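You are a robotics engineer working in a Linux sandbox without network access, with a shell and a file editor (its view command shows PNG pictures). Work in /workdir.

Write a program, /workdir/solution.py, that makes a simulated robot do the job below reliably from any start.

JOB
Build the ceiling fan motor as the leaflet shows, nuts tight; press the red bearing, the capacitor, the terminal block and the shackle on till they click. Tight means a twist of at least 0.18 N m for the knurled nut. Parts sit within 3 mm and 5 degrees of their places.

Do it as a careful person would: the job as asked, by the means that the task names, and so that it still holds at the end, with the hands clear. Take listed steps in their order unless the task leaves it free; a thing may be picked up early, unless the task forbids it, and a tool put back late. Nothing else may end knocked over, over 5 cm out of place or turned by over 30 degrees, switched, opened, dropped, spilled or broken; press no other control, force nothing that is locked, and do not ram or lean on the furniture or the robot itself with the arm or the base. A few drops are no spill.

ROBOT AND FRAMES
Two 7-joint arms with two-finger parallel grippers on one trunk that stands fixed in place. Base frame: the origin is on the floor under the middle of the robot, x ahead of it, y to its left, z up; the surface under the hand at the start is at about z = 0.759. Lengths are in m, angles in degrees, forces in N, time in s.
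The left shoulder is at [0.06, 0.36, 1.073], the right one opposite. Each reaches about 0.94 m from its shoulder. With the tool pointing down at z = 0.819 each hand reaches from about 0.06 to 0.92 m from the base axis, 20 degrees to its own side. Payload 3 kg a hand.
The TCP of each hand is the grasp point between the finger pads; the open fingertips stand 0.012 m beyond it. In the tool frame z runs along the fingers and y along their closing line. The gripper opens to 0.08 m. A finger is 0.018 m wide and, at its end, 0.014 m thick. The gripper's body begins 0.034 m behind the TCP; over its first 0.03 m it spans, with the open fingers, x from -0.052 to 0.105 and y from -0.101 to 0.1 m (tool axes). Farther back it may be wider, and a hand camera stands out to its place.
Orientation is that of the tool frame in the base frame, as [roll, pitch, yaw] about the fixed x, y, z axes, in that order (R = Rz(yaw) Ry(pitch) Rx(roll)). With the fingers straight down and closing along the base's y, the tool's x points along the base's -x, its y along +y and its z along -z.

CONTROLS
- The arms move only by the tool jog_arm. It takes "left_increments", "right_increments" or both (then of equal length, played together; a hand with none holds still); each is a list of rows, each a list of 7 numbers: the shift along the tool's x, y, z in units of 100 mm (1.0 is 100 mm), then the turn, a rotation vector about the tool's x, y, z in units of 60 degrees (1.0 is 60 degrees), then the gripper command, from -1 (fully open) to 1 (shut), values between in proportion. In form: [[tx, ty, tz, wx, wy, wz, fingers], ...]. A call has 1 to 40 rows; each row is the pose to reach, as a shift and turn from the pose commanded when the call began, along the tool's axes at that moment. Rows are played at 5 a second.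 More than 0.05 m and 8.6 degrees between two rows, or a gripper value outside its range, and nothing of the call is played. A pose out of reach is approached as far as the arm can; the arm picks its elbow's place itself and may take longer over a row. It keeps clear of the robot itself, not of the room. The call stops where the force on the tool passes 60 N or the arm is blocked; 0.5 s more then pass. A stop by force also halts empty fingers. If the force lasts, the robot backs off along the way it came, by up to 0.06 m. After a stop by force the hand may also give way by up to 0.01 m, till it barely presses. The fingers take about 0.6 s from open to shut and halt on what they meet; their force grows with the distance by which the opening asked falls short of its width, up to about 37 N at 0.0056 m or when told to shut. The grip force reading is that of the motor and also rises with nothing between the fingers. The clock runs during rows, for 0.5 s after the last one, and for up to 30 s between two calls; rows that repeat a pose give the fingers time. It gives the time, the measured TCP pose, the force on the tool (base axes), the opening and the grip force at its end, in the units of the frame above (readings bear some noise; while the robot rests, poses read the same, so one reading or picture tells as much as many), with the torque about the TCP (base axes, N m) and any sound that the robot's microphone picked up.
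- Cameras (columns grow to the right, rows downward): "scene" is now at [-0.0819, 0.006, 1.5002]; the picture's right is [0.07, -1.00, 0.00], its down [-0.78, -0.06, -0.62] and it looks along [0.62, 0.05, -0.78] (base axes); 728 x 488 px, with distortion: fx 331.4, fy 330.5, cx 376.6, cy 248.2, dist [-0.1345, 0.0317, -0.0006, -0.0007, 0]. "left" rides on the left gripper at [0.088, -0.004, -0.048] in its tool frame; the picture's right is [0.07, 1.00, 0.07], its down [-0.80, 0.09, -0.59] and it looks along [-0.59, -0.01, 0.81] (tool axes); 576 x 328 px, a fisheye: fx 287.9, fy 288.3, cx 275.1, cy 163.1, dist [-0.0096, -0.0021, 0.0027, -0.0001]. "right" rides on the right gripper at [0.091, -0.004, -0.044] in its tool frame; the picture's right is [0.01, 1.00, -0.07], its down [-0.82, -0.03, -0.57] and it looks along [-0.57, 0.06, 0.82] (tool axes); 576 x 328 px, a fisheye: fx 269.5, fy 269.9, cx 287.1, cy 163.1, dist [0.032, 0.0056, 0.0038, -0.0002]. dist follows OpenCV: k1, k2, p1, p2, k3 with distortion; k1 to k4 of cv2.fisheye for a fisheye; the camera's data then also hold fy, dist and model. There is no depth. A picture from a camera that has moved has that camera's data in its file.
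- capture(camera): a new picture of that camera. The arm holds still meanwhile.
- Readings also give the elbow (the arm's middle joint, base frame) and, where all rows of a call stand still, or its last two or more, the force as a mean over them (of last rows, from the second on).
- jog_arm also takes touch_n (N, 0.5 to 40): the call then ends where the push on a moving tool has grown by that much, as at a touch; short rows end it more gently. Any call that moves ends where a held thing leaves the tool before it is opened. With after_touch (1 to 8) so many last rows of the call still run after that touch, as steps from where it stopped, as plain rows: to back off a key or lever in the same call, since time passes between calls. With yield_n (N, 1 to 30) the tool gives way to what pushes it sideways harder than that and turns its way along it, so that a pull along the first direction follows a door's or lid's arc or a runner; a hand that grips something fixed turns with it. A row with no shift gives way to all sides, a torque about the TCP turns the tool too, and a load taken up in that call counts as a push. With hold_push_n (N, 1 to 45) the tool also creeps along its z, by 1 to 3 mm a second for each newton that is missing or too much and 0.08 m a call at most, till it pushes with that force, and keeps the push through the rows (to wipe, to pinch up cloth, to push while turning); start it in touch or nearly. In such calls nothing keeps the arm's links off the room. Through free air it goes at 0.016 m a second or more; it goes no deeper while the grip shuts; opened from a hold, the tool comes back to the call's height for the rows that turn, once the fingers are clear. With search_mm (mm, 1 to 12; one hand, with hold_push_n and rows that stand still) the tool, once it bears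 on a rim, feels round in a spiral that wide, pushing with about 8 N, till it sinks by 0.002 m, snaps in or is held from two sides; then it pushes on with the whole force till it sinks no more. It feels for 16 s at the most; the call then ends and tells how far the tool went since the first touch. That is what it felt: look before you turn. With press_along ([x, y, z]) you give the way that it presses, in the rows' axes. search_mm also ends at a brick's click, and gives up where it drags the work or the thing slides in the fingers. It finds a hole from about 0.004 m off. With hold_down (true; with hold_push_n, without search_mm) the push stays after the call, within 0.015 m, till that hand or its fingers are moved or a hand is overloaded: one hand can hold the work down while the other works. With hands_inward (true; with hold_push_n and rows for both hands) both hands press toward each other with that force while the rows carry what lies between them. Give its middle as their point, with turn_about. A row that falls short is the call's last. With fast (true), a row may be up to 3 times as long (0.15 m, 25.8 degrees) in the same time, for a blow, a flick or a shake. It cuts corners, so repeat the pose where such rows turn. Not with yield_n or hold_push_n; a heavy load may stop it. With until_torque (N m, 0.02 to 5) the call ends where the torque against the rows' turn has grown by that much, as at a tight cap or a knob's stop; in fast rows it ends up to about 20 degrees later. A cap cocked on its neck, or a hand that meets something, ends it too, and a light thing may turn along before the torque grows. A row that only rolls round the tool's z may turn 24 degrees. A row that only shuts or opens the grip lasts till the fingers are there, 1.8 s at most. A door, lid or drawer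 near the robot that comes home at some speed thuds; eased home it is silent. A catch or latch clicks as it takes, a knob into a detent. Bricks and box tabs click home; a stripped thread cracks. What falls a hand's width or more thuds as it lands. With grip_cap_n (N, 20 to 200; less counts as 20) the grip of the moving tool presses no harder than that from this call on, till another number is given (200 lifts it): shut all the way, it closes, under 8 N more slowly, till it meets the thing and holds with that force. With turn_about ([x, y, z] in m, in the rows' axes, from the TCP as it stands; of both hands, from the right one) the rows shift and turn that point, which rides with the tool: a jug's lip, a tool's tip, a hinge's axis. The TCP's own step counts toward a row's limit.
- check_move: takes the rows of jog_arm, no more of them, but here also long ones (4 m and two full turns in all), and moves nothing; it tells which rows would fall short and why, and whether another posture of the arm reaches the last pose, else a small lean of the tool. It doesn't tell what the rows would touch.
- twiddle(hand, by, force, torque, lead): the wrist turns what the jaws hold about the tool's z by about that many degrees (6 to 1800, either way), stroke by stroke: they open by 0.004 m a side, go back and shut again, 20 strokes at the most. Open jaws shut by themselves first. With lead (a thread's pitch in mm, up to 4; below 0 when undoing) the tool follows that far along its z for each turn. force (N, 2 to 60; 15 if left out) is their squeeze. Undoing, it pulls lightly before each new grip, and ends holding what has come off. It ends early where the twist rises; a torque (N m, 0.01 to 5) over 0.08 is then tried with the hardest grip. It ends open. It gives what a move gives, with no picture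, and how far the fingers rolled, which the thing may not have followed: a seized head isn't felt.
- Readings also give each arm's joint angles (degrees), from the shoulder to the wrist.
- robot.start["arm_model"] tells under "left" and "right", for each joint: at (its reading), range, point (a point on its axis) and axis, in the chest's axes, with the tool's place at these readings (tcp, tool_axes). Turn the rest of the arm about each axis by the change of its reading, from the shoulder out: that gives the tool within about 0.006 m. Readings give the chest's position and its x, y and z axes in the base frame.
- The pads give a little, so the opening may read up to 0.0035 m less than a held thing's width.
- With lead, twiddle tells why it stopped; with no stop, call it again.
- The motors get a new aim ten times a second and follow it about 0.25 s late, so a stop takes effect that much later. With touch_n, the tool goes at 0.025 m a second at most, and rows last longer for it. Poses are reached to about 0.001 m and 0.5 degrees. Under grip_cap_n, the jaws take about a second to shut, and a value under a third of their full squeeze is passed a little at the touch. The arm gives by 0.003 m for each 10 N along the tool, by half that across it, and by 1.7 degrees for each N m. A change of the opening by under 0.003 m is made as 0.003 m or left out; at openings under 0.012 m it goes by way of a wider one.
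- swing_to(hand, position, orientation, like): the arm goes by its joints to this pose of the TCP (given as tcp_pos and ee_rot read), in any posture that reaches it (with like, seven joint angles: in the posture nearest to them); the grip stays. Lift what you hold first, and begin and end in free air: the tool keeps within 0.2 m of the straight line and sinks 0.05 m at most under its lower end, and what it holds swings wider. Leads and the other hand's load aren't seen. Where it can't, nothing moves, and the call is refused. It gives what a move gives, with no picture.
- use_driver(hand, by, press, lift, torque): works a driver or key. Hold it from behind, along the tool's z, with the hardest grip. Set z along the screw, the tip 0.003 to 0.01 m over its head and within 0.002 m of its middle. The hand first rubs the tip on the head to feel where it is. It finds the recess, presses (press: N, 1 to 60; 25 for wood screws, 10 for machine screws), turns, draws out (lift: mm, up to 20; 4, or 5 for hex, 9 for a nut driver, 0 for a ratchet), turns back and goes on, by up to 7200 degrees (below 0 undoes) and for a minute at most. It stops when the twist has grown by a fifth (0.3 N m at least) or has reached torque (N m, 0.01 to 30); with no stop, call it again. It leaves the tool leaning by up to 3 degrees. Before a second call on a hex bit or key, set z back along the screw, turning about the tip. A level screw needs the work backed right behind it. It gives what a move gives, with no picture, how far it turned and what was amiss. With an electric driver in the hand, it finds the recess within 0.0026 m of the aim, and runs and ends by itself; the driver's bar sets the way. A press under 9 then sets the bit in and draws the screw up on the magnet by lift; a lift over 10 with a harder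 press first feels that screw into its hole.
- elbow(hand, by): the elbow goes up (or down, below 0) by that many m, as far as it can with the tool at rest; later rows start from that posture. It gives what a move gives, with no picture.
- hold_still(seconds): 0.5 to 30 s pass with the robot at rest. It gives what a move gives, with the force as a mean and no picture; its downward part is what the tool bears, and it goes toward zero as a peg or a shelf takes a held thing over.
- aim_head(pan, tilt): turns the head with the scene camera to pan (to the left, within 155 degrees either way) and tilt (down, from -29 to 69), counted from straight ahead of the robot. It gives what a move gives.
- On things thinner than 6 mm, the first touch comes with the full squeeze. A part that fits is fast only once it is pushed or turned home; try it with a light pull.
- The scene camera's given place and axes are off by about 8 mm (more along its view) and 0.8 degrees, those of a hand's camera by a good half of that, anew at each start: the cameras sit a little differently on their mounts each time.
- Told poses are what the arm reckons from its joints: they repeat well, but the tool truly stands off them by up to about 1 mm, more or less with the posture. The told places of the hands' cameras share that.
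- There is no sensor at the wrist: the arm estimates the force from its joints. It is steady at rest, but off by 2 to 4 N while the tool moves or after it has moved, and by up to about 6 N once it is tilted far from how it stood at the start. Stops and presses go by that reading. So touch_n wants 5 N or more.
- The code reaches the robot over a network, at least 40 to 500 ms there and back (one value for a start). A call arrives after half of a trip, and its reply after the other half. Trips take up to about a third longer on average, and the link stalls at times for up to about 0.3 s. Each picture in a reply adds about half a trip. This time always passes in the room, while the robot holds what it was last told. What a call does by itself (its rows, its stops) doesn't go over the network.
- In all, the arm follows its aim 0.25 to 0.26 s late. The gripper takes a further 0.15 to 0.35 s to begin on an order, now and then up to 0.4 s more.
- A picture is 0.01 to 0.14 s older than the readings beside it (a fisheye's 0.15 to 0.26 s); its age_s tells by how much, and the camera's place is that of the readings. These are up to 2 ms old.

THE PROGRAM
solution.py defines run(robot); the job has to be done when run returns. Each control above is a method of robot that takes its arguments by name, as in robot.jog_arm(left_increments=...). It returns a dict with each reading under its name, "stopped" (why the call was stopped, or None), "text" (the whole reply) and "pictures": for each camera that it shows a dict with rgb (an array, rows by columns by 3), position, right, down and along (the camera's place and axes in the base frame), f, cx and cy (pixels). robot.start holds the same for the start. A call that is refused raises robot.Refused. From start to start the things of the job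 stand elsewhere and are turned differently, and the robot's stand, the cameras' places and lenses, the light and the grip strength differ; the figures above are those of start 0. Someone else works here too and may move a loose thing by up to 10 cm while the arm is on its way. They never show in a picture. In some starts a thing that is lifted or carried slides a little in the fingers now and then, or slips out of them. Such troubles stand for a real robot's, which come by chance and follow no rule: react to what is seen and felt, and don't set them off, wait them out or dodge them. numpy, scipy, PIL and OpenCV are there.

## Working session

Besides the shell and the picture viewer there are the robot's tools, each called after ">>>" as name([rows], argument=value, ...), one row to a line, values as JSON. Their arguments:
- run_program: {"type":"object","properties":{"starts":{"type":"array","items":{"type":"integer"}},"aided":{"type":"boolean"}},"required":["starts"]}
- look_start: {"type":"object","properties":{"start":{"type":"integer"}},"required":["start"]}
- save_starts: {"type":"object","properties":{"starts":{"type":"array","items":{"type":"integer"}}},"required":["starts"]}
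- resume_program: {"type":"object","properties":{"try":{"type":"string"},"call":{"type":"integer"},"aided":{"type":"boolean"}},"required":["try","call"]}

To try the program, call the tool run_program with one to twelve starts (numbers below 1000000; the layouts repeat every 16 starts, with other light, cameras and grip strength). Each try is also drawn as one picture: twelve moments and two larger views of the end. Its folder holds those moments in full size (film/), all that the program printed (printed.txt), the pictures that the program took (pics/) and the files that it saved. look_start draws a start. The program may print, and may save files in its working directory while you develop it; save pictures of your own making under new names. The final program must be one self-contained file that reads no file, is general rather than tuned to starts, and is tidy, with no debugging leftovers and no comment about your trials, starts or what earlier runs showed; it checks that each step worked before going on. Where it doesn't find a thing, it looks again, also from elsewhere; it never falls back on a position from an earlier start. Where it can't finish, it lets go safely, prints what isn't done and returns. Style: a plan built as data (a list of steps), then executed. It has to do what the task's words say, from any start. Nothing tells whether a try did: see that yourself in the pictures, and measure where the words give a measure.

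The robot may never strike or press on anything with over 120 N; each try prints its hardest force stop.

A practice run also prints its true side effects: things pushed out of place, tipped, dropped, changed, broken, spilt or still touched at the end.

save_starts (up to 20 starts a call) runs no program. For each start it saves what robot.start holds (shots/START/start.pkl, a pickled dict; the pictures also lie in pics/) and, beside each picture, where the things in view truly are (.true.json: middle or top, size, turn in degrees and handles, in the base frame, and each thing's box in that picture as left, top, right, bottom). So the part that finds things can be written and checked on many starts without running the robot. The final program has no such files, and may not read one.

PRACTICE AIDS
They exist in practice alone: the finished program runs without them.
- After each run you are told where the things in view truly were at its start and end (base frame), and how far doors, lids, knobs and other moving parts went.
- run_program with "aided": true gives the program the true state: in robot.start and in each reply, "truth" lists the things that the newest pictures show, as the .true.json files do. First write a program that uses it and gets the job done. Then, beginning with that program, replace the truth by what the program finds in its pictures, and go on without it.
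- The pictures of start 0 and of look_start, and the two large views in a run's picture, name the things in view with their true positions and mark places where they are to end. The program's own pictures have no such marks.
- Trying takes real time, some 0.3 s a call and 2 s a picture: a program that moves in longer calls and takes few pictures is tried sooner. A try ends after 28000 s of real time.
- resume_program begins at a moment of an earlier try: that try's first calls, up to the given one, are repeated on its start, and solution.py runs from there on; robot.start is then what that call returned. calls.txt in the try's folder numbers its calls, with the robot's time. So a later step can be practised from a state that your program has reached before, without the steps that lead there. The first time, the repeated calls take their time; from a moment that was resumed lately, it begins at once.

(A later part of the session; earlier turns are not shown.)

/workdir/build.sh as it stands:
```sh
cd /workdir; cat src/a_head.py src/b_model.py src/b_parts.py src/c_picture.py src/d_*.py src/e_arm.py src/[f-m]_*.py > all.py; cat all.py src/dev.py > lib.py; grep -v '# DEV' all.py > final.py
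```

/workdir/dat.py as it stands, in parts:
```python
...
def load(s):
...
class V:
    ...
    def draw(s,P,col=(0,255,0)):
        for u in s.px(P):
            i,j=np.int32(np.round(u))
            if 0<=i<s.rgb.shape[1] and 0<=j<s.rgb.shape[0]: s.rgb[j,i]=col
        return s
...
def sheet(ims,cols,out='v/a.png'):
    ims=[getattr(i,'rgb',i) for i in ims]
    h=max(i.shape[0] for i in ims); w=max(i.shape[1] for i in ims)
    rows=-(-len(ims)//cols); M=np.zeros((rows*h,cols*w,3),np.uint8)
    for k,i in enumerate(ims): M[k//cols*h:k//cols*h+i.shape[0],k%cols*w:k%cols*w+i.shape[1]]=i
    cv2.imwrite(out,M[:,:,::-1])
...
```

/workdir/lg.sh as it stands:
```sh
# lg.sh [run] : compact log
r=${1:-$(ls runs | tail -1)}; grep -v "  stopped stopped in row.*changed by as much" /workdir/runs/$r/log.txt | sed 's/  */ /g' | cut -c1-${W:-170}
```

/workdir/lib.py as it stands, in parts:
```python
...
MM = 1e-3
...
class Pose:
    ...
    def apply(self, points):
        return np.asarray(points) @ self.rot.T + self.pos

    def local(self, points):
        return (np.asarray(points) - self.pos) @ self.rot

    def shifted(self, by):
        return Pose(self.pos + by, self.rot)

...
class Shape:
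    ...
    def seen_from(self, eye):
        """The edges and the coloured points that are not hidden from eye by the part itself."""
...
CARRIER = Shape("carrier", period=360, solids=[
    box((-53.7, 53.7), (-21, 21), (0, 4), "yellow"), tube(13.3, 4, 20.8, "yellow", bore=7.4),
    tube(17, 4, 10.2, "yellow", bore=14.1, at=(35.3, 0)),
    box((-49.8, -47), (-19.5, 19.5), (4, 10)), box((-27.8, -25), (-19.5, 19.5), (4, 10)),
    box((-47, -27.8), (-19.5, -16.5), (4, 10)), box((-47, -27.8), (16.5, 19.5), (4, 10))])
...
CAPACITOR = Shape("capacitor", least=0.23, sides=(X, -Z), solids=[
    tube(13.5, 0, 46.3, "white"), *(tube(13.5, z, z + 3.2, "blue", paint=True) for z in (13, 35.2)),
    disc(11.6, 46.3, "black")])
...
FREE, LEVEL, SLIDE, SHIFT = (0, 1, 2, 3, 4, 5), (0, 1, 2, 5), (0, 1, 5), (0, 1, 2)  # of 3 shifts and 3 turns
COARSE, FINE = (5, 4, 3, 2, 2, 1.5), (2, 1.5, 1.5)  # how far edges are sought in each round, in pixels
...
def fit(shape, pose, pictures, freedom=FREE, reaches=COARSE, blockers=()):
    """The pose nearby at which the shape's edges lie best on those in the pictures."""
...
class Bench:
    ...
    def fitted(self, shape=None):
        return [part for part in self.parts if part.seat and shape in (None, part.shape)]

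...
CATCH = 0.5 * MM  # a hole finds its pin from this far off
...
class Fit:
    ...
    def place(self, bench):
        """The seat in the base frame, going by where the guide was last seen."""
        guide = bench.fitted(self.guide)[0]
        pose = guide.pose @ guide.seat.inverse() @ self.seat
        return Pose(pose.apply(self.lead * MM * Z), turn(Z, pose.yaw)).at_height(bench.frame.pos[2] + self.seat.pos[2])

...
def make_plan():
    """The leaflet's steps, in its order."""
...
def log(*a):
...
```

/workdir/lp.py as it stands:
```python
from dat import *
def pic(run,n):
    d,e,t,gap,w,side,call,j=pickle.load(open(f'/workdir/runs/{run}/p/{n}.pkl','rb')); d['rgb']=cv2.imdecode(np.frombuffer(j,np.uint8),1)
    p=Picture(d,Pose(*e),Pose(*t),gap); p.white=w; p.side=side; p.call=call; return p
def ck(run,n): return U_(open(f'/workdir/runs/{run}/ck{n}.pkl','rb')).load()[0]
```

View /workdir/v/a.png

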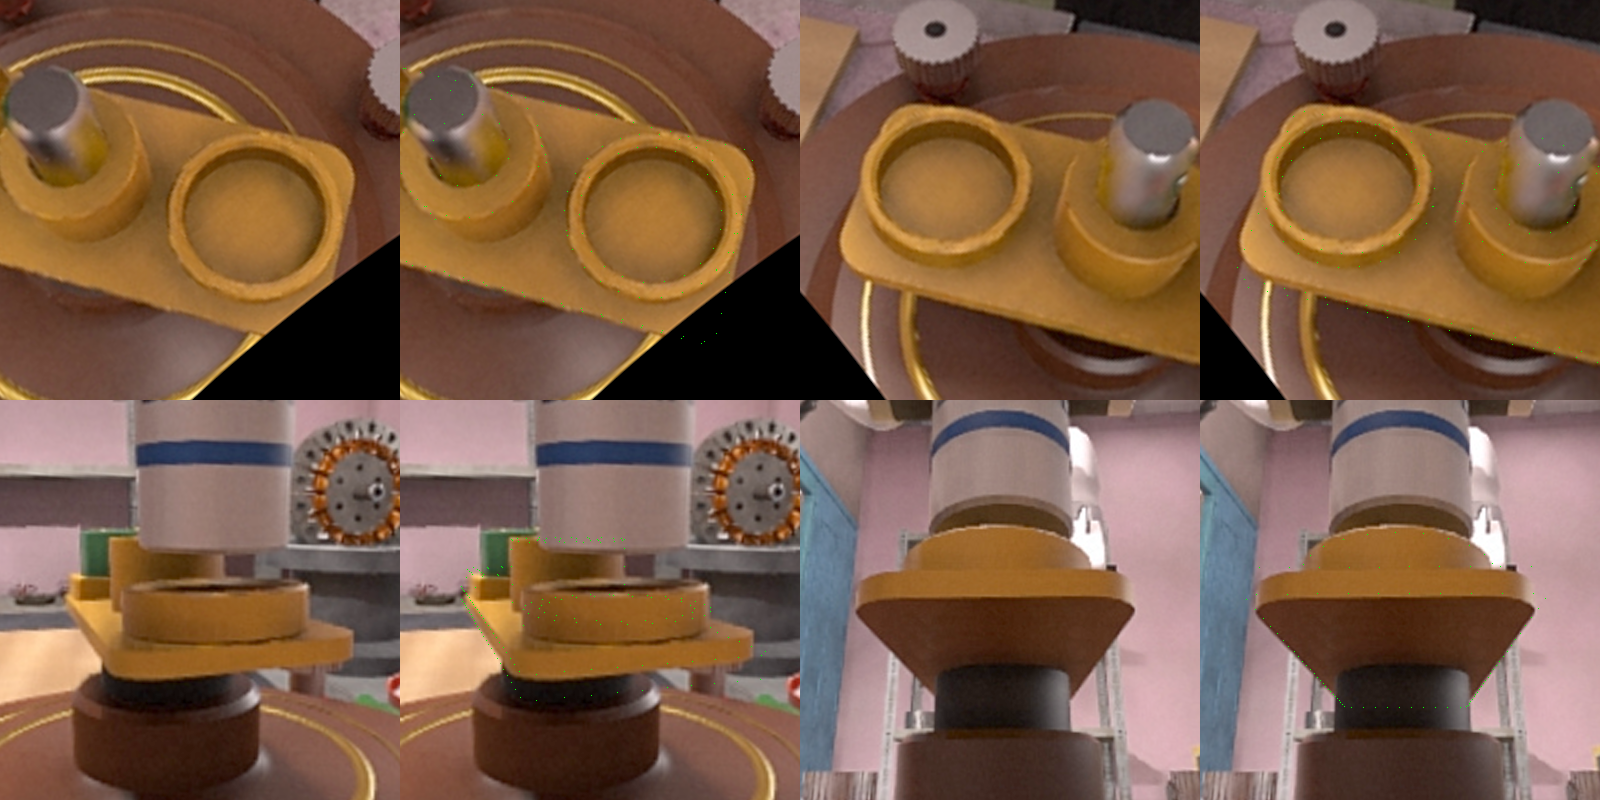

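```bash
cd /workdir && cat > t25.py <<'E'
from lp import *
r='034_start0'; sh=ck(r,19); b=sh.bench
car=b.fitted(CARRIER)[0]
step=make_plan()[19]; seat=step.place(b); print(seat.pos)
P0,B,T=load(0)
print([t for t in T if 'capac' in t['name']])
ims=[]
for n in (126,131,136):
    p=pic(r,n); pose=seat.shifted(.0182*Z)
    f=fit(CAPACITOR,pose,[p],SHIFT,(12,8,5,4,3,2,2)); g=fit(CAPACITOR,f,[p],FREE,COARSE)
    print(n,(f.pos-pose.pos)/MM,(g.pos-pose.pos)/MM,g.axis,(p.pose.pos-pose.pos)/MM)
    c=pose.apply([0,0,.012])
    v=V(p,c,.035,520,1.3); e=CAPACITOR.seen_from(pose.local(p.pose.pos))[0]; v.draw(pose.apply(e[:,:3]),(255,0,0))
    e=CARRIER.seen_from(car.pose.local(p.pose.pos))[0]; v.draw(car.pose.apply(e[:,:3])); ims.append(v)
for n in (123,124,125):
    p=pic(r,n); ims.append(V(p,[.4225,-.3623,.7815],.04,520,1.3))
sheet(ims,3)
E
python t25.py
```

```text
[ 0.47443458 -0.07137868  0.86806538]
[{'name': 'capacitor carrier', 'centre': [0.377, -0.243, 0.786], 'size': [0.108, 0.042, 0.021], 'yaw': -96.0, 'tilt': 0, 'foot_top_z': [0.776, 0.797]}, {'name': 'can capacitor', 'centre': [0.42, -0.361, 0.781], 'size': [0.027, 0.027, 0.048], 'yaw': -50.0, 'tilt': 90, 'foot_top_z': [0.768, 0.795]}]
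126 [-0.65826464 -1.40926062  0.53386463] [-0.82482031 -1.51483024  0.49878329] [0.00924352 0.00134478 0.99995637] [ -39.60753474 -100.67226029    7.86701736]
131 [ 0.94129746 -0.90642138 -2.66765119] [ 1.12530345 -1.13971719 -2.88864975] [-1.25463513e-02 -1.65617706e-04  9.99921278e-01] [ -0.72508498 -79.36383889 -44.43230078]
136 [-1.28029391 -0.71132056  0.28710196] [-1.59042766 -1.4893175   0.05522692] [0.00547356 0.02042877 0.99977633] [ -39.76711123 -100.10223824    7.19697881]
```

View /workdir/v/a.png

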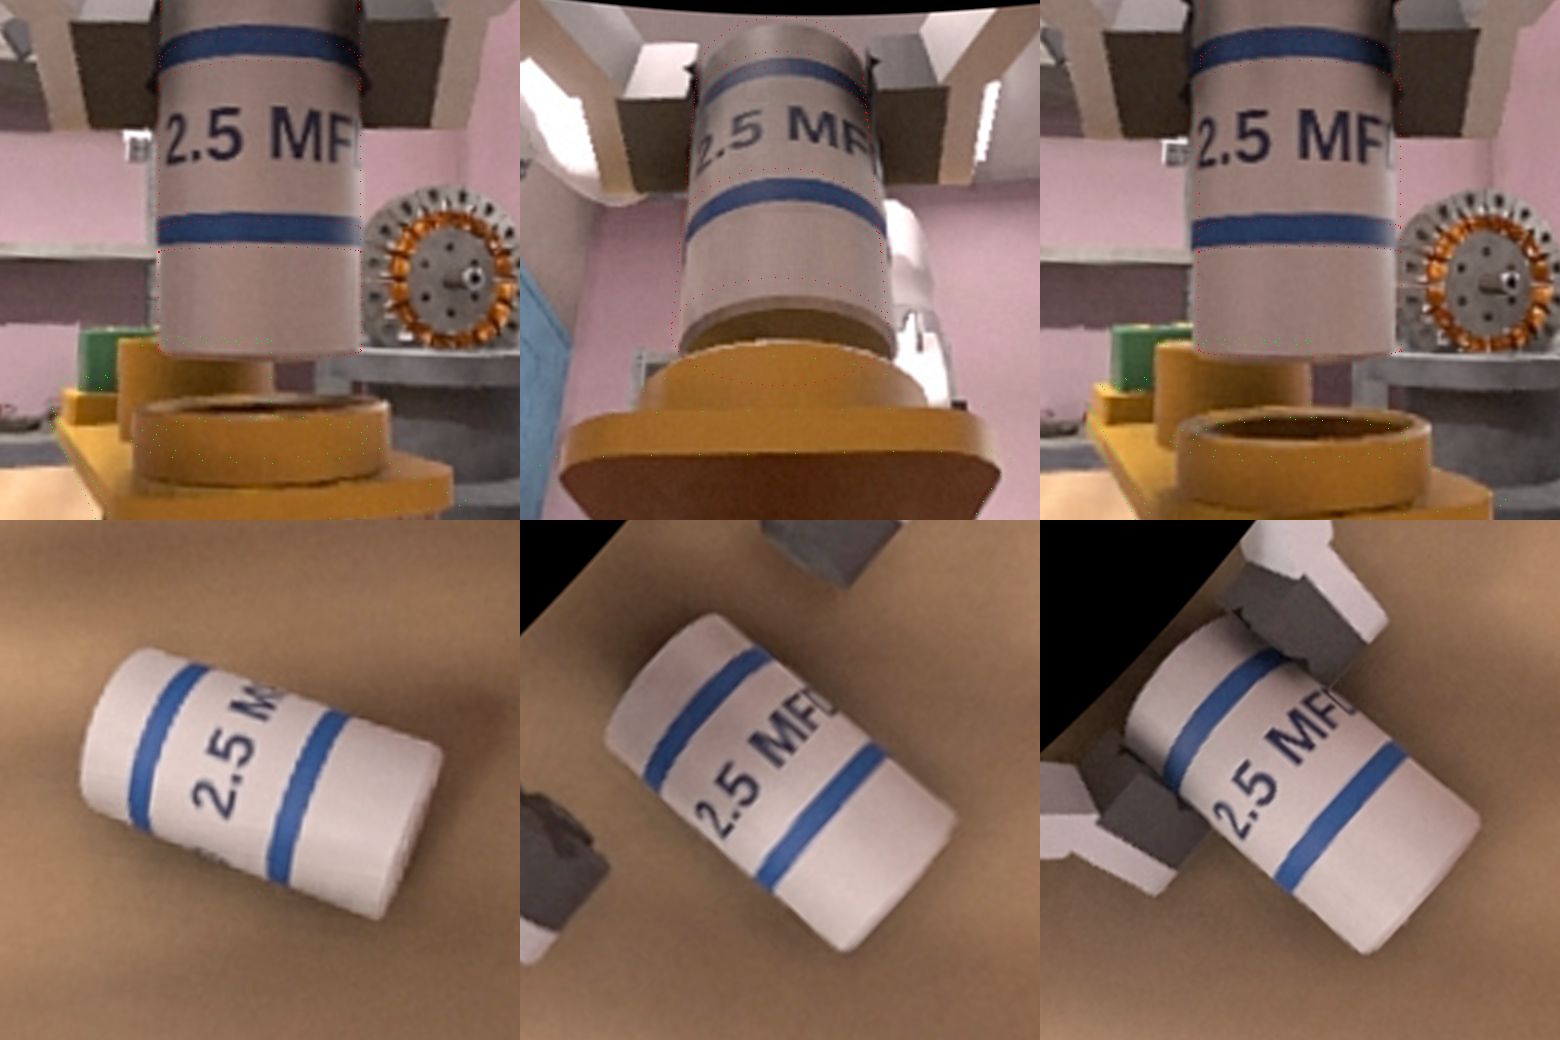

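```bash
cd /workdir && W=110 sh lg.sh 034_start0 | grep -E "lower|done" | head -40;  W=150 sh lg.sh 034_start0 | awk '/^1786/{f=1} f' | grep -v "lower 7" | head -60; W=150 sh lg.sh 034_start0 | awk '/^1786/{f=1} f' | grep "lower 7" | awk '{printf "%s %s %s | ", $6,$7,$8}' | cut -c1-2600
```

```text
 486 813 p7 lower 7 (0.2 -0.4 0.1) F (0.6 0.6 0.1) 
 496 827 p9 ==== done 8 put on washer 1 q [[-4, -7, -4, 136, -1, 51, -7], [42, 31, 2, 100, -1, 49, -61]]
 519 866 p14 lower 7 (-0.6 -0.3 -0.4) F (-0.3 -2.5 -0.3) 
 529 880 p16 ==== done 9 put on washer 2 q [[-4, -7, -4, 136, -1, 51, -7], [42, 10, 4, 132, -19, 47, -46]]
 550 918 p21 lower 7 (0.1 -0.3 9.9) F (1.7 -0.7 0.5) 
 552 921 p21 lower 7 (0.4 0.2 10.5) F (2.3 -0.4 -0.4) 
 554 925 p21 lower 7 (-0.3 -0.1 0.6) F (2.2 -2.2 0.5) 
 564 941 p23 ==== done 10 put on washer 3 q [[-4, -7, -4, 136, -1, 51, -7], [36, 19, 0, 120, 0, 41, 49]]
 586 980 p28 lower 7 (-0.3 -0.1 8.8) F (1.1 0.6 -0.4) 
 588 983 p28 lower 7 (0.6 0.0 9.7) F (1.1 0.4 -0.3) 
 590 987 p28 lower 7 (-0.1 0.0 9.2) F (1.2 1.4 0.7) 
 592 990 p28 lower 7 (0.1 -0.3 8.8) F (0.3 0.6 -0.7) 
 594 994 p28 lower 7 (0.1 -0.2 0.1) F (0.2 -0.9 0.8) 
 605 1011 p30 ==== done 11 put on washer 4 q [[-4, -7, -4, 136, -1, 51, -7], [49, 18, 3, 122, -1, 41, -73]]
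 638 1070 p37 lower 7 (-0.2 0.2 1.0) F (-0.1 0.2 1.4) 
 648 1084 p39 ==== done 12 put on nut 1 q [[29, 14, -2, 128, 0, 38, 52], [10, 0, -16, 129, 0, 52, -6]]
 675 1128 p46 lower 7 (0.0 -0.5 1.0) F (0.0 -1.1 -1.2) 
 685 1143 p48 ==== done 13 put on nut 2 q [[-5, -6, -3, 136, 0, 51, -8], [45, 5, -3, 141, 1, 34, 55]]
 708 1181 p53 lower 7 (-0.4 0.1 1.2) F (0.6 1.8 -1.8) 
 718 1196 p55 ==== done 14 put on nut 3 q [[-5, -6, -3, 136, 0, 51, -8], [35, 21, -1, 118, 0, 42, 48]]
 749 1250 p62 lower 7 (0.3 0.3 1.3) F (-1.0 0.0 2.1) 
 759 1264 p64 ==== done 15 put on nut 4 q [[37, 0, -1, 148, 0, 32, 41], [6, 0, -12, 129, 0, 51, -6]]
1458 2445 p96 ==== done 16 tighten the nuts q [[-1, -7, -6, 136, -1, 50, -7], [42, 14, 0, 140, -1, 26, 41]]
1491 2506 p103 lower 20 (-0.1 0.6 0.2) F (2.3 0.5 0.7) 
1501 2521 p105 ==== done 17 slide on the collar q [[35, 10, 5, 130, -1, 40, -94], [14, 0, -20, 129, 0, 51, -6]
1523 2561 p110 lower 20 (0.0 0.2 1.4) F (0.1 -0.4 4.4) 
1533 2575 p112 ==== done 18 slide on the carrier q [[38, 5, -2, 130, 0, 45, 42], [14, 0, -20, 129, 0, 51, -6]]
1553 2612 p117 lower 7 (0.2 -0.0 1.4) F (-1.2 -1.8 2.4) 
1578 2652 p121 ==== done 19 press on the terminal block q [[38, 11, 5, 124, -1, 44, -91], [14, 0, -20, 129, 0,
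1605 2697 p126 lower 7 (0.6 -0.4 8.2) F (0.0 0.8 1.7) 
1607 2700 p126 lower 7 (-0.3 -0.2 8.2) F (-0.7 1.5 2.0) 
1609 2704 p126 lower 7 (0.3 -0.3 8.5) F (0.5 -0.1 1.2) 
1611 2707 p126 lower 7 (-0.2 0.4 8.1) F (-1.0 1.0 1.0) 
1613 2710 p126 lower 7 (-0.5 0.2 8.9) F (-0.1 0.8 2.0) 
1615 2713 p126 lower 7 (0.7 -0.3 8.8) F (-0.8 0.1 1.1) 
1617 2717 p126 lower 7 (0.2 -0.1 8.6) F (-0.5 -0.1 0.1) 
1619 2720 p126 lower 7 (0.0 0.2 7.7) F (-1.0 1.0 0.5) 
1621 2724 p126 lower 7 (-0.5 0.6 6.7) F (-0.4 1.8 1.5) 
1623 2727 p126 lower 7 (0.4 -0.1 6.3) F (-2.4 2.2 2.6) 
1625 2731 p126 lower 7 (-0.2 -0.3 6.4) F (-1.9 2.4 1.6) 
1786 3002 p136 in hand 0.53 (0.0 0.0 0.0) 0.00 0.46
1861 3130 p136 TROUBLE press on the capacitor the capacitor did not go in ['attempt', 'do', 'fetch', 'insert']
1869 3142 p138 examine capacitor 0.60 (421.2 -361.5 781.6) tilt 90.00 yaw -40.72 change (0.2 0.7 -2.7)
1869 3142 p138 plan capacitor right cost 22.87 pitch 75.00 open 44.00 yaws -311.22 -272.77 tilts 15.11 75.00 rise 3.26
1872 3147 p139 hover 0.50 (0.1 0.1 0.0) 0.08 (0.2 0.2 0.0)
1875 3154 p139 gripped True 25.60 27.00 (-0.3 -0.0 -0.2)
1876 3154 p140 looks (1.6 -0.2 -0.9)
1880 3161 p141 SLID 0.33 (0.2 0.1 2.1) -2.60 0.09
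1955 3288 p141 TROUBLE press on the capacitor the capacitor did not go in ['attempt', 'do', 'fetch', 'insert']
1962 3297 p143 examine capacitor 0.61 (420.9 -363.3 781.5) tilt 90.00 yaw -40.49 change (-2.4 -1.9 1.6)
1962 3297 p143 plan capacitor right cost 22.02 pitch 75.00 open 44.00 yaws -132.47 -42.77 tilts 16.69 75.00 rise 0.00
1965 3306 p144 hover 0.36 (-0.1 -0.0 0.0) 0.04 (-1.2 -0.5 0.0)
1969 3315 p144 gripped True 25.60 27.00 (-0.1 0.2 -0.1)
1970 3315 p145 looks (1.3 -0.4 -1.1)
1975 3327 p146 SLID 0.16 (0.8 -0.5 3.8) 2.60 0.13
2046 3453 p146 TROUBLE press on the capacitor the capacitor did not go in ['attempt', 'do', 'fetch', 'insert']
2053 3466 p148 examine capacitor 0.54 (422.5 -364.7 781.5) tilt 90.00 yaw -40.92 change (1.9 -1.9 0.6)
2053 3466 p148 plan capacitor right cost 23.00 pitch 45.00 open 44.00 yaws -311.77 -292.77 tilts 45.01 45.00 rise 0.00
2058 3474 p149 hover 0.58 (-0.0 0.1 0.0) -0.13 (-0.0 0.1 0.0)
2061 3482 p149 gripped True 25.90 27.00 (-0.6 0.3 -0.2)
2062 3482 p150 looks (1.7 -0.4 -1.0)
2066 3489 p151 in hand 0.57 (0.0 0.0 0.0) 0.00 0.50
2137 3610 p151 TROUBLE press on the capacitor the capacitor did not go in ['attempt', 'do', 'fetch', 'insert']
2146 3623 p151 END [('lower housing', [475.9, -36.3, 822.3])]
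(-0.1 -0.2 6.2) | (-0.1 -0.3 7.5) | (0.1 -0.2 7.1) | (-0.3 0.3 7.5) | (0.9 0.5 6.3) | (-0.3 -0.1 6.1) | (-0.7 -0.7 7.4) | (0.6 0.2 8.1) | (-0.1 -0.3 7.8) | (-0.1 0.2 6.4) | (0.2 -0.6 7.9) | (-0.4 0.1 8.6) | (0.0 0.5 8.9) | (0.5 0.3 8.8) | (-0.1 -0.4 8.0) | (-0.1 -0.5 8.1) | (-0.2 0.5 7.2) | (1.0 0.6 6.5) | (-0.4 -0.1 6.4) | (-0.1 -0.3 6.3) | (-0.3 0.3 8.6) | (0.3 0.6 7.4) | (0.3 0.7 6.0) | (-0.0 -0.7 6.6) | (-0.3 -0.6 7.7) | (0.0 0.9 7.5) | (0.2 -0.4 6.1) | (-0.3 0.3 5.8) | (0.1 -0.2 6.2) | (0.1 -0.7 7.6) | (-1.2 0.6 4.7) | (0.3 1.3 5.7) | (-0.5 -0.4 5.7) | (0.7 0.2 5.7) | (-0.2 0.3 5.7) | (-0.2 0.0 5.3) | (0.4 -0.3 5.5) | (-0.2 -0.3 5.8) | (-0.1 0.9 5.5) | (0.3 -0.3 5.6) | (-0.4 -0.9 5.7) | (-0.2 -0.6 5.9) | (0.5 -0.1 5.9) | (0.3 0.0 6.0) | (-0.5 1.5 5.6) | (-0.1 -0.0 5.2) | (0.3 -0.9 5.5) | (-0.4 -0.3 5.8) | (0.6 0.6 5.6) | (-0.2 0.6 5.7) | (-0.1 -0.2 5.4) | (-0.1 -1.4 6.0) | (-0.1 0.4 6.3) | (0.3 0.6 5.7) | (-0.1 -0.8 6.2) | (-0.1 0.6 5.9) | (-0.2 0.1 5.5) | (0.1 -0.1 5.6) | (0.7 0.9 5.6) | (-0.5 -0.0 5.1) | (-0.2 -0.7 5.9) | (0.9 0.1 0.2) | (-0.1 0.1 8.2) | (0.2 1.1 7.4) | (-1.0 -0.0 6.1) | (0.2 0.0 5.9) | (0.3 -0.3 6.3) | (-0.4 -0.1 6.6) | (0.4 0.6 6.3) | (-0.1 -0.2 5.5) | (-0.4 0.4 5.8) | (0.7 -0.4 6.2) | (0.3 0.1 6.2) | (-1.0 0.3 5.8) | (0.4 0.4 5.9) | (-0.0 -0.5 6.0) | (0.3 0.1 6.2) | (-0.1 0.4 6.1) | (0.1 -0.8 5.9) | (-0.4 0.8 6.2) | (-0.2 1.0 5.8) | (-0.3 0.1 6.5) | (0.6 -1.3 6.2) | (0.1 -0.4 6.0) | (0.3 0.4 5.9) | (-0.1 -0.1 6.1) | (-0.4 0.1 6.1) | (-0.4 0.9 5.8) | (-0.5 0.6 6.1) | (0.5 -0.0 6.7) | (-0.3 -0.4 6.6) | (0.7 -0.6 5.9) | (0.1 0.6 0.7) | (-0.4 -0.7 9.7) | (0.4 0.6 10.4) | (0.7 0.1 9.8) | (-0.2 -0.3 10.0) | (-0.3 -0.1 10.0) | (0.3 -0.4 10.1) | (0.4 -0.2 10.3) | (-0.8 0.6 10.1) | (0.7 -0.3 9.9) | (-0.4 0.2 10.0) | (0.2 -0.2 10.0) | (-0.5 -0.7 9.9) | (0.1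 0.4 10.4) | (0.0 0.1 10.3) | (0.0 -0.1 9.8) | (0.3 0.8 10.1) | (-0.6 -0.0 10.3) | (0.6 -0.1 9.7) | (-0.3 -0.5 9.9) | (0.4 0.2 10.2) | (-0.2 0.7 9.8) | (-0.4 -0.8 9.7) | (0.4 -0.3 9.9) | (-0.5 0.1 9.9) | (0.4 0.2 10.2) | (0.1 0.2 10.1) | (-0.1 -0.1 10.0) | (-0.1 -0.3 10.2) | (0.2 0.2 10.2) | (-0.0 0.5 9.8) | (-0.2 -0.1 2.0) | 
```

```bash
cd /workdir && sed -n '1598,1616p' runs/034_start0/calls.txt | cut -c1-420; ls exp
```

```text
1598 2686.2 s jog_arm
1599 2687.6 s jog_arm
1600 2689.0 s jog_arm
1601 2690.5 s jog_arm
1602 2692.0 s jog_arm
1603 2693.4 s jog_arm
1604 2694.9 s jog_arm
1605 2696.6 s jog_arm
1606 2698.2 s jog_arm
1607 2700.0 s jog_arm
1608 2701.6 s jog_arm
1609 2703.5 s jog_arm
1610 2705.1 s jog_arm
1611 2706.8 s jog_arm
1612 2708.4 s jog_arm
1613 2710.1 s jog_arm
1614 2711.8 s jog_arm
1615 2713.4 s jog_arm
1616 2715.1 s jog_arm
common.py
e1.py
e10.py
e11.py
e12.py
e13.py
e14.py
e2.py
e3.py
e30.py
e4.py
e5.py
e6.py
e7.py
e8.py
e9.py
```

```bash
cd /workdir && cat > t26.py <<'E'
from lib import *
import re
L=[l for l in open('runs/034_start0/log.txt') if 'lower 7' in l and 'p151' in l]
T=[np.array(re.findall(r'\(([^)]*)\)',l)[0].split(),float)*MM for l in L]
doubt = np.random.default_rng(0).standard_t(4, (3000, 3)) * (0.7, 0.7, 0) * MM
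g=doubt+T[0]*(1,1,0)/2
for t,n in zip(T,T[1:]):
    t=t*(1,1,0)
    g=g[np.linalg.norm(g-t,axis=1)>CATCH]
    a=g[KDTree(g).query_ball_point(g[:300],CATCH,return_length=True).argmax()]
    print((a/MM).round(1)[:2],(n/MM).round(1)[:2],len(g),end=' | ')
E
python t26.py; cat exp/common.py | head -60; cat x.sh
```

```text
[-0.1  0.1] [0.4 0.6] 2468 | [-0.2 -0.1] [0.7 0.1] 2288 | [-0.2 -0. ] [-0.2 -0.3] 2139 | [-0.8  0.2] [-0.3 -0.1] 1801 | [ 0.5 -0.9] [ 0.3 -0.4] 1690 | [-1.3 -0.3] [ 0.4 -0.2] 1538 | [-1.3 -0.3] [-0.8  0.6] 1536 | [-1.3 -0.3] [ 0.7 -0.3] 1385 | [-1.3 -0.3] [-0.4  0.2] 1352 | [-1.3 -0.3] [ 0.2 -0.2] 1329 | [-1.3 -0.3] [-0.5 -0.7] 1329 | [-1.3 -0.3] [0.1 0.4] 1283 | [-1.3 -0.3] [0.  0.1] 1275 | [-1.3 -0.3] [ 0.  -0.1] 1275 | [-1.3 -0.3] [0.3 0.8] 1275 | [-1.3 -0.3] [-0.6 -0. ] 1255 | [ 0.3 -1.3] [ 0.6 -0.1] 1191 | [ 0.3 -1.3] [-0.3 -0.5] 1191 | [ 0.3 -1.3] [0.4 0.2] 1191 | [ 0.3 -1.3] [-0.2  0.7] 1191 | [ 0.3 -1.3] [-0.4 -0.8] 1169 | [ 0.4 -1.3] [ 0.4 -0.3] 1146 | [ 0.4 -1.3] [-0.5  0.1] 1146 | [ 0.4 -1.3] [0.4 0.2] 1146 | [ 0.4 -1.3] [0.1 0.2] 1146 | [ 0.4 -1.3] [-0.1 -0.1] 1146 | [ 0.4 -1.3] [-0.1 -0.3] 1146 | [ 0.4 -1.3] [0.2 0.2] 1146 | [ 0.4 -1.3] [-0.   0.5] 1146 | [ 0.4 -1.3] [-0.2 -0.1] 1146 | import pickle
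B0=Pose([.4753,-.0364,.8099],turn(Z,-5.6))
def setup(robot):
    R,L=Arm(robot,'right'),Arm(robot,'left')
    d=pickle.load(open('/workdir/data/s0.pkl','rb'))
    for A in (R,L): A.mount_error=Pose(*d['err'][A.side]); A.opening=A.gap if robot.start[A.side+'_grip_force']<10 else 0
    return R,L
def say(A,tag):
    print(tag,'t%.1f'%A.reply['t'],(A.pose.pos/MM).round(1),'F',A.force,'T',A.torque,'gap%.1f'%(A.gap/MM),'gf',A.reply[A.side+'_grip_force'],(A.stopped or '')[:60],[l for l in A.reply['text'].split('\n') if not l.startswith(('left','right','t:','chest','head pan','stopped in','stops so'))])
def truth(A,*names):
    o=A.robot.capture(camera=A.side)
    for t in o.get('truth',[]):
        if any(n in t['name'] for n in names): print('   ',t['name'],t['centre'],t['yaw'],t['tilt'],t['foot_top_z'])
def grip(A,w,**k):
    A.opening=w; A.follow([A.aim]*2,**k)
def top(pos,yaw=0,tilt=0): return Pose(pos,B0.rot@turn(Z,yaw)@turn(Y,tilt)@DOWN)

def settle(A,goal,n=3):
    for i in range(n):
        e=goal.pos-A.pose.pos
        if np.linalg.norm(e)<.00015: break
        A.follow([A.aim.shifted(e)])
def locate(A,shape,pos,yaw=0,h=.06,free=LEVEL,rot=None,yaws=(0,40)):
    pos=np.array(pos); pics=[]
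    for k,y in enumerate(yaws):
        g=top(pos+Z*(shape.height+h),yaw+y*A.inward)
        if k==0: A.swing(g)
        A.move(g); pics.append(A.look())
    P=fit(shape,Pose(pos,rot),pics,free); print(shape.name,(P.pos/MM).round(1),round(P.yaw,1),round(P.tilt,1),match(shape,P,pics).round(2)); return P
def take(A,g,w,nm):
    A.opening=w; A.move(g.shifted(Z*.035)); A.move(g,3*MM,touch_n=8); settle(A,g); grip(A,0); say(A,nm)
def near(A):
    o=A.robot.capture(camera=A.side)
    for t in o.get('truth',[]):
        if 'nut' in t['name'] and t['centre'][2]>.8: print('   ',t['name'],t['centre'],t['yaw'],t['tilt'],t['foot_top_z'])
cd /workdir; ./build.sh; cat lib.py exp/common.py exp/$1.py > solution.py
```

```bash
cd /workdir && grep -n -A22 "def feel_in" runs/034_start0/solution.py; grep -n "^CATCH" runs/034_start0/solution.py; diff <(grep -v CONF runs/034_start0/solution.py) <(grep -v CONF lib.py) | head -40
```

```text
1595:    def feel_in(self, seat, touch, enough):
1596-        """Lowers the part; where it meets a rim, tries the likeliest places nearby. Tells whether it got that low."""
1597-        lever = self.part.shape.radius * np.radians(1)
1598-        doubt = np.random.default_rng(0).standard_t(4, (3000, 3)) * (0.7, 0.7, 0.4 * bool(self.part.shape.period)) * MM
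1599-        guesses, level = doubt, np.inf
1600-        aim = seat
1601-        for _ in range(30):
1602-            short = self.lower(aim, touch)
1603-            if short < enough or not self.firm:
1604-                return short < enough
1605-            tried = np.array([*(self.where.pos - seat.pos)[:2], wrap(self.where.yaw - seat.yaw) * lever * doubt[:, 2].any()])
1606-            if short < level - 4 * MM:
1607-                guesses, level = doubt + tried / 2, short
1608-            guesses = guesses[np.linalg.norm(guesses - tried, axis=1) > CATCH]
1609-            x, y, arc = guesses[KDTree(guesses).query_ball_point(guesses[:300], CATCH, return_length=True).argmax()]
1610-            aim = seat.shifted(np.array([x, y, 0])).turned(turn(Z, arc / lever))
1611-            clear = self.tool_for(aim.shifted((short + 2.5 * MM) * Z))
1612-            self.arm.follow([self.arm.aim.at_height(clear.pos[2])] * 2 + [clear] * 2)
1613-        return False
1614-
1615-    def let_go(self):
1616-        """Takes the push off, opens, and draws the fingers up clear of the part."""
1617-        arm = self.arm
1513:CATCH = 0.5 * MM  # a hole finds its pin from this far off
```

```bash
cd /workdir && grep -h "stopped" runs/0*/log.txt | cut -c1-260 | awk '{k=$5$6$9$10$11$12$13; if(c[k]++<2) print}' | head -20; grep -c stopped runs/034_start0/log.txt; awk '$1>=1605 && $1<=1640' runs/034_start0/log.txt | sed 's/  */ /g' | cut -c1-60 | head -40
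```

```text
 160  275 p42   stopped stopped in row 7 (right hand): the force on the tool changed by as much as was asked; the commanded pose now lies on the row's line, as far along as the tool got (475.9 -36.3 808.5) (0.6 -0.2 0.9)
 274  453 p63   stopped stopped in row 8 (right hand): the force on the tool changed by as much as was asked; the commanded pose now lies on the row's line, as far along as the tool got (476.1 -36.6 897.6) (0.1 -0.6 -13.3)
 348  570 p76   stopped stopped in row 5 (right hand): the held thing left the tool; the commanded pose is now the measured one (476.0 -200.4 814.4) (-0.4 -2.9 0.2)
 348  570 p76 TROUBLE slide on the blue bearing the right arm did not get through (stopped in row 5 (right hand): the held thing left the tool; the commanded pose is now the measured one) ['attempt', 'do', 'fetch', 'insert', 'carry', 'travel']
 451  757 p95   stopped stopped in row 40 (left hand): the force on the tool changed by as much as was asked; the commanded pose now lies on the row's line, as far along as the tool got (477.1 -38.3 871.0) (3.6 -2.5 -4.7)
 537  899 p16   stopped stopped in row 2 (right hand): it sank and bears again, or is held from two sides; the commanded pose is now the measured one (534.4 -108.6 830.8) (-0.3 -0.5 4.0)
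 537  899 p16 searched (-1.6 1.4 -0.2) t: 898.6 stopped in row 2 (right hand): it sank and bears again, or is held from two sides; the commanded pose is now the measured one
 620 1032 p30   stopped stopped in row 4 (left hand): the force on the tool changed by as much as was asked; the commanded pose now lies on the row's line, as far along as the tool got (418.2 35.9 843.9) (2.0 0.1 -0.1)
 514  857 p13   stopped stopped in row 7 (left hand): the held thing left the tool; the commanded pose is now the measured one (468.2 75.0 849.1) (0.7 0.7 -0.5)
 514  857 p13 TROUBLE put on washer 2 the left arm did not get through (stopped in row 7 (left hand): the held thing left the tool; the commanded pose is now the measured one) ['attempt', 'do', 'fetch', 'insert', 'carry', 'travel']
193
1605 2697 p126 stopped stopped in row 4 (right hand): the fo
1605 2697 p126 lower 7 (0.6 -0.4 8.2) F (0.0 0.8 1.7) 
1607 2700 p126 stopped stopped in row 4 (right hand): the fo
1607 2700 p126 lower 7 (-0.3 -0.2 8.2) F (-0.7 1.5 2.0) 
1609 2704 p126 stopped stopped in row 4 (right hand): the fo
1609 2704 p126 lower 7 (0.3 -0.3 8.5) F (0.5 -0.1 1.2) 
1611 2707 p126 stopped stopped in row 4 (right hand): the fo
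1611 2707 p126 lower 7 (-0.2 0.4 8.1) F (-1.0 1.0 1.0) 
1613 2710 p126 stopped stopped in row 4 (right hand): the fo
1613 2710 p126 lower 7 (-0.5 0.2 8.9) F (-0.1 0.8 2.0) 
1615 2713 p126 stopped stopped in row 4 (right hand): the fo
1615 2713 p126 lower 7 (0.7 -0.3 8.8) F (-0.8 0.1 1.1) 
1617 2717 p126 stopped stopped in row 5 (right hand): the fo
1617 2717 p126 lower 7 (0.2 -0.1 8.6) F (-0.5 -0.1 0.1) 
1619 2720 p126 stopped stopped in row 5 (right hand): the fo
1619 2720 p126 lower 7 (0.0 0.2 7.7) F (-1.0 1.0 0.5) 
1621 2724 p126 stopped stopped in row 5 (right hand): the fo
1621 2724 p126 lower 7 (-0.5 0.6 6.7) F (-0.4 1.8 1.5) 
1623 2727 p126 stopped stopped in row 5 (right hand): the fo
1623 2727 p126 lower 7 (0.4 -0.1 6.3) F (-2.4 2.2 2.6) 
1625 2731 p126 stopped stopped in row 5 (right hand): the fo
1625 2731 p126 lower 7 (-0.2 -0.3 6.4) F (-1.9 2.4 1.6) 
1627 2734 p126 stopped stopped in row 3 (right hand): the fo
1627 2734 p126 lower 7 (-0.1 -0.5 8.5) F (-1.2 -0.8 2.2) 
1629 2737 p126 stopped stopped in row 4 (right hand): the fo
1629 2737 p126 lower 7 (-0.0 0.1 8.9) F (-0.4 -0.7 0.0) 
1631 2741 p126 stopped stopped in row 5 (right hand): the fo
1631 2741 p126 lower 7 (0.6 -0.3 7.6) F (-0.6 2.6 -0.4) 
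1633 2744 p126 stopped stopped in row 4 (right hand): the fo
1633 2744 p126 lower 7 (-0.7 -0.2 9.2) F (-1.3 0.2 -0.5) 
1635 2747 p126 stopped stopped in row 5 (right hand): the fo
1635 2747 p126 lower 7 (0.1 0.4 8.2) F (-1.0 1.0 -0.1) 
1637 2751 p126 stopped stopped in row 4 (right hand): the fo
1637 2751 p126 lower 7 (-0.1 -0.1 7.9) F (-1.6 1.5 2.3) 
1639 2754 p126 stopped stopped in row 3 (right hand): the fo
1639 2754 p126 lower 7 (0.1 -0.2 9.2) F (-0.9 1.9 0.2) 
```

```bash
cd /workdir && W=170 sh lg.sh 034_start0 | grep -E "run down|tight|loose" ; for r in 017 018 019 020; do echo "== $r"; head -c 2300 runs/${r}_start0/printed.txt | cut -c1-170; done
```

```text
 844 1418 p66 run down 1800 -0.07
 931 1570 p68 run down 1800 0.27
1016 1729 p70 run down 1800 0.19
1105 1887 p72 run down 1800 -0.08
1129 1929 p74 run down 2100 -0.20
1162 1987 p76 run down 2100 0.32
1187 2033 p78 run down 2100 0.28
1213 2081 p80 run down 2100 -0.08
1238 2116 p82 tight 2172 -0.11 [0.18, -0.01, 0.03, -0.02, 0.1, 0.05, 0.18, 0.13, 0.32] 
1268 2163 p84 loose 0.30 [-0.01, -0.05, -0.07, -0.01, 0.08, 0.06, -0.03, 0.06, 0.12, 0.13, 0.25]
1274 2171 p84 tight 2204 0.35 [0.21, 0.3] 
1303 2214 p86 loose 0.28 [-0.07, 0.05, -0.05, 0.1, 0.08, 0.13, 0.27, 0.3, 0.2, 0.19, 0.12]
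1318 2232 p86 loose 0.32 [-0.04, 0.24, 0.21, -0.02, -0.01, 0.27, 0.04, -0.03, 0.19, 0.3, 0.17]
1324 2240 p86 tight 2292 0.27 [-0.04, 0.45] 
1354 2287 p88 tight 2172 -0.06 [-0.01, -0.01, 0.0, 0.0, -0.09, 0.04, 0.11, 0.1, 0.32] 
1380 2324 p90 tight 2252 0.05 [0.26, 0.28, 0.11, -0.02, -0.18, 0.21, 0.06, -0.17, 0.06, 0.34] 
1404 2361 p92 tight 2252 0.28 [0.11, 0.14, 0.22, 0.17, -0.03, 0.43] 
1427 2397 p94 tight 2340 0.36 [-0.19, 0.12, -0.03, -0.12, -0.19, 0.32] 
1456 2442 p96 tight 2236 0.04 [-0.08, 0.17, 0.25, 0.27, 0.13, -0.05, -0.07, 0.31] 
1458 2445 p96 ==== done 16 tighten the nuts q [[-1, -7, -6, 136, -1, 50, -7], [42, 14, 0, 140, -1, 26, 41]]
== 017
s t517.6 [417.3  35.1 842.6] F [-0.3  0.7  0. ] T [-0.01 -0.06 -0.06] gap24.5 gf 37.1  []
159.4 lag 0.3 -0.1 -0.4 24.5 False  cover -6.0 2 [0.809, 0.857] asher 123.0 2 [0.817, 0.819] d nut 25.0 0 [0.819, 0.842]
156.4 lag 0.1 -0.01 -0.5 24.5 False  cover -6.0 2 [0.809, 0.858] asher 123.0 2 [0.817, 0.819] d nut 22.0 0 [0.819, 0.842]
153.4 lag 0.1 -0.01 -0.4 24.5 False  cover -6.0 2 [0.809, 0.858] asher 123.0 2 [0.817, 0.819] d nut 19.0 0 [0.819, 0.842]
150.4 lag 0.1 0.0 -1.0 24.5 False  cover -6.0 2 [0.809, 0.858] asher 123.0 2 [0.817, 0.819] d nut 16.0 0 [0.819, 0.842]
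147.4 lag 0.0 0.03 0.0 24.5 False  cover -6.0 2 [0.809, 0.859] asher 123.0 2 [0.817, 0.819] d nut 13.0 0 [0.819, 0.842]
144.4 lag 0.1 -0.05 0.3 24.5 False  cover -6.0 2 [0.809, 0.859] asher 123.0 2 [0.817, 0.819] d nut 10.0 0 [0.819, 0.842]
141.4 lag 0.0 -0.09 0.0 24.5 False  cover -6.0 2 [0.809, 0.859] asher 123.0 2 [0.817, 0.819] d nut 7.0 0 [0.819, 0.842]
138.4 lag 0.3 -0.08 0.1 24.5 False  cover -6.0 2 [0.809, 0.859] asher 123.0 2 [0.817, 0.819] d nut 4.0 0 [0.819, 0.842]
135.4 lag 0.2 -0.01 -0.1 24.5 False  cover -6.0 3 [0.809, 0.859] asher 123.0 2 [0.817, 0.819] d nut 1.0 0 [0.819, 0.842]
132.4 lag 0.3 -0.05 0.0 24.5 False  cover -6.0 3 [0.809, 0.86] asher 123.0 2 [0.817, 0.819] d nut -2.0 0 [0.819, 0.842]
129.4 lag 0.2 -0.11 0.6 24.5 False  cover -6.0 3 [0.809, 0.86] asher 123.0 3 [0.816, 0.819] d nut -5.0 0 [0.819, 0.842]
126.4 lag 0.3 -0.02 0.0 24.5 False  cover -6.0 3 [0.808, 0.86] asher 123.0 3 [0.816, 0.819] d nut -8.0 0 [0.819, 0.842]
123.4 lag 0.2 0.02 0.0 24.5 False  cover -6.0 3 [0.808, 0.86] asher 123.0 3 [0.816, 0.819] d nut -11.0 0 [0.819, 0.842]
120.4 lag 0.1 0.01 0.1 24.5 False  cover -6.0 3 [0.808, 0.86] asher 123.0 3 [0.816, 0.819] d nut -14.0 0 [0.819, 0.842]
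117.4 lag 0.2 0.07 0.2 24.5 False  cover -6.0 3 [0.808, 0.861] asher 123.0 3 [0.816, 0.819] d nut -17.0 0 [0.819, 0.842]
114.4 lag 0.0 0.08 0.2 24.5 False  cover -6.0 3 [0.808, 0.861] asher 123.0 3 [0.816, 0.819] d nut -20.0 0 [0.819, 0.842]
111.4 lag 0.5 0.4 0.1 24.5 False  cover -6.0 3 [0.808, 0.861] asher 123.0 3 [0.816, 0.819] d nut -21.0 0 [0.819, 0.842]
108.4 lag 0.9 0.46 1.0 24.8 False  cover -6.0 3 [0.808, 0.861] asher 123.0 3 [0.816, 0.819] d nut -21.0 0 [0.819, 0.842]
105.4 lag 0.7 0.25 0.4 24.8 False  cover
== 018
washer [567.8 160.6 776. ] 0.5 0.0 [0.66]
washer t375.2 [568.5 160.3 784.6] F [0.8 0.2 0.2] T [ 0.01  0.07 -0.01] gap16.6 gf 36.8  []
touch t388.3 [ 533.9 -108.1  837. ] F [ 0.4 -0.4  1.5] T [0.06 0.08 0.07] gap15.8 gf 36.9 stopped in row 14 (left hand): the force on the tool changed []
washer [556.8 118.5 776. ] 2.8 0.0 [0.63]
washer t412.0 [557.8 119.  787.4] F [ 2.6  9.5 24.5] T [-2.68  0.5   0.02] gap15.8 gf 37.2  []
touch t422.5 [546.1  22.  846.9] F [1.5 0.6 1. ] T [0.06 0.2  0.08] gap15.8 gf 37.5 stopped in row 5 (left hand): the force on the tool changed  []
washer [510.2 120.7 776. ] -0.5 0.0 [0.65]
washer t448.6 [511.1 121.2 785.8] F [ 1.9  4.2 12.8] T [-1.29  0.26  0.06] gap16.6 gf 37.1  []
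touch t463.1 [404.9 -94.8 830. ] F [ 0.3  0.1 -0.7] T [0.04 0.1  0.12] gap16.6 gf 37.3 stopped in row 22 (left hand): the force on the tool changed []
nut [410.2 229.6 768. ] 0.0 0.0 [0.]
nut t487.9 [410.  230.4 789.7] F [0.7 0.6 0.9] T [0.01 0.05 0.06] gap0.0 gf 28.9  []
touch t502.3 [ 534.7 -107.5  848.4] F [ 1.  -0.6  0.2] T [ 0.04  0.09 -0.02] gap0.0 gf 27.8 stopped in row 17 (left hand): the force on the tool changed []
nut [367.5 192.5 768. ] 0.8 0.0 [0.48]
nut t527.9 [367.1 192.8 791.2] F [1.2 0.7 0.1] T [-0.06  0.05 -0.03] gap24.5 gf 36.8  []
touch t540.7 [416.5  35.1 849.1] F [ 1.5  0.9 -0.6] T [-0.07  0.21  0.11] gap24.5 gf 37.2 stopped in row 14 (left hand): the force on the tool changed []
nut [356.1 125.7 768. ] -0.7 0.0 [0.59]
nut t563.1 [356.  125.6 790.6] F [1.  0.1 0. ] T [0.08 0.11 0.09] gap24.8 gf 37.0  []
touch t579.4 [546.4  21.6 848.3] F [1.8 0.8 1.3] T [0.03 0.22 0.07] gap24.8 gf 36.5 stopped in row 14 (left hand): the force on the tool changed []
nut [368.9 151.5 768. ] -0.4 0.0 [0.53]
nut t605.0 [368.7 151.3 791. ] F [2.  0.7 0.3] T [0.07 0.19 0.01] gap24.5 gf 37.3  []
touch t617.7 [404.3 -94.4 849.1] F [-0.5  0.8  1.3] T [0.01 0.   0.06] gap24.5 gf 36.8 stopped in row 13 (left hand): the force on the tool changed []
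 ver -6 [0.812, 0.85] nut -127 [0.826, 0.849] nut -4 [0.826, 0.849] nut -98 [0.826, 0.849]
0 747 False 0.23 False  ver -6 [0.812, 0.85] nut -127 [0.826, 0.849] nut -4 [0.826, 0.849] nut -98 [0.826, 0.849]
1 1703 True -0.17 False  ver -6 [0.812, 0.85] nut -127 [0.826, 0.849] nut 94 [0.821, 0.844] nut -98 [0.826, 0.849]
2 1702 
== 019
2 0.3 False 20 -0.13 False
2 0.4 True 60 0.25 False
2 0.5 True 60 0.09 False
2 0.6 False 25 0.22 False
5 0.5 True 60 0.07 False
5 0.6 True 59 0.27 False
5 0.7 True 60 0.3 False
20 0.5 True 60 0.18 False
20 0.6 True 59 0.22 False
20 0.7 True 60 0.32 False
20 0.9 True 60 0.2 False
0 [(40, np.float64(34.1)), (60, np.float64(34.3)), (80, np.float64(34.4)), (90, np.float64(34.1)), (95, np.float64(34.2)), (100, np.float64(37.1)), (104, np.float64(42.2)
15 [(40, np.float64(33.9)), (80, np.float64(34.5)), (95, np.float64(35.0)), (102, np.float64(44.2))]
-15 [(40, np.float64(33.6)), (80, np.float64(34.3)), (95, np.float64(34.1)), (102, np.float64(40.9))]
22 [(40, np.float64(38.3)), (80, np.float64(38.2)), (95, np.float64(51.4))]
-22 [(40, np.float64(37.3)), (80, np.float64(35.1)), (95, np.float64(37.0))]
27 [(40, None), (90, None)]
-27 [(40, None), (90, None)]
-40 [(0, np.float64(44.5)), (25, None), (40, None), (55, None), (70, None), (-25, None), (-40, None), (-55, None), (-70, None)]
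0 [(-80, np.float64(34.3)), (-90, np.float64(34.5)), (-95, np.float64(34.2)), (-100, np.float64(37.6)), (-104, np.float64(40.8)), (-108, None)]
== 020head: cannot open 'runs/020_start0/printed.txt' for reading: No such file or directory
```

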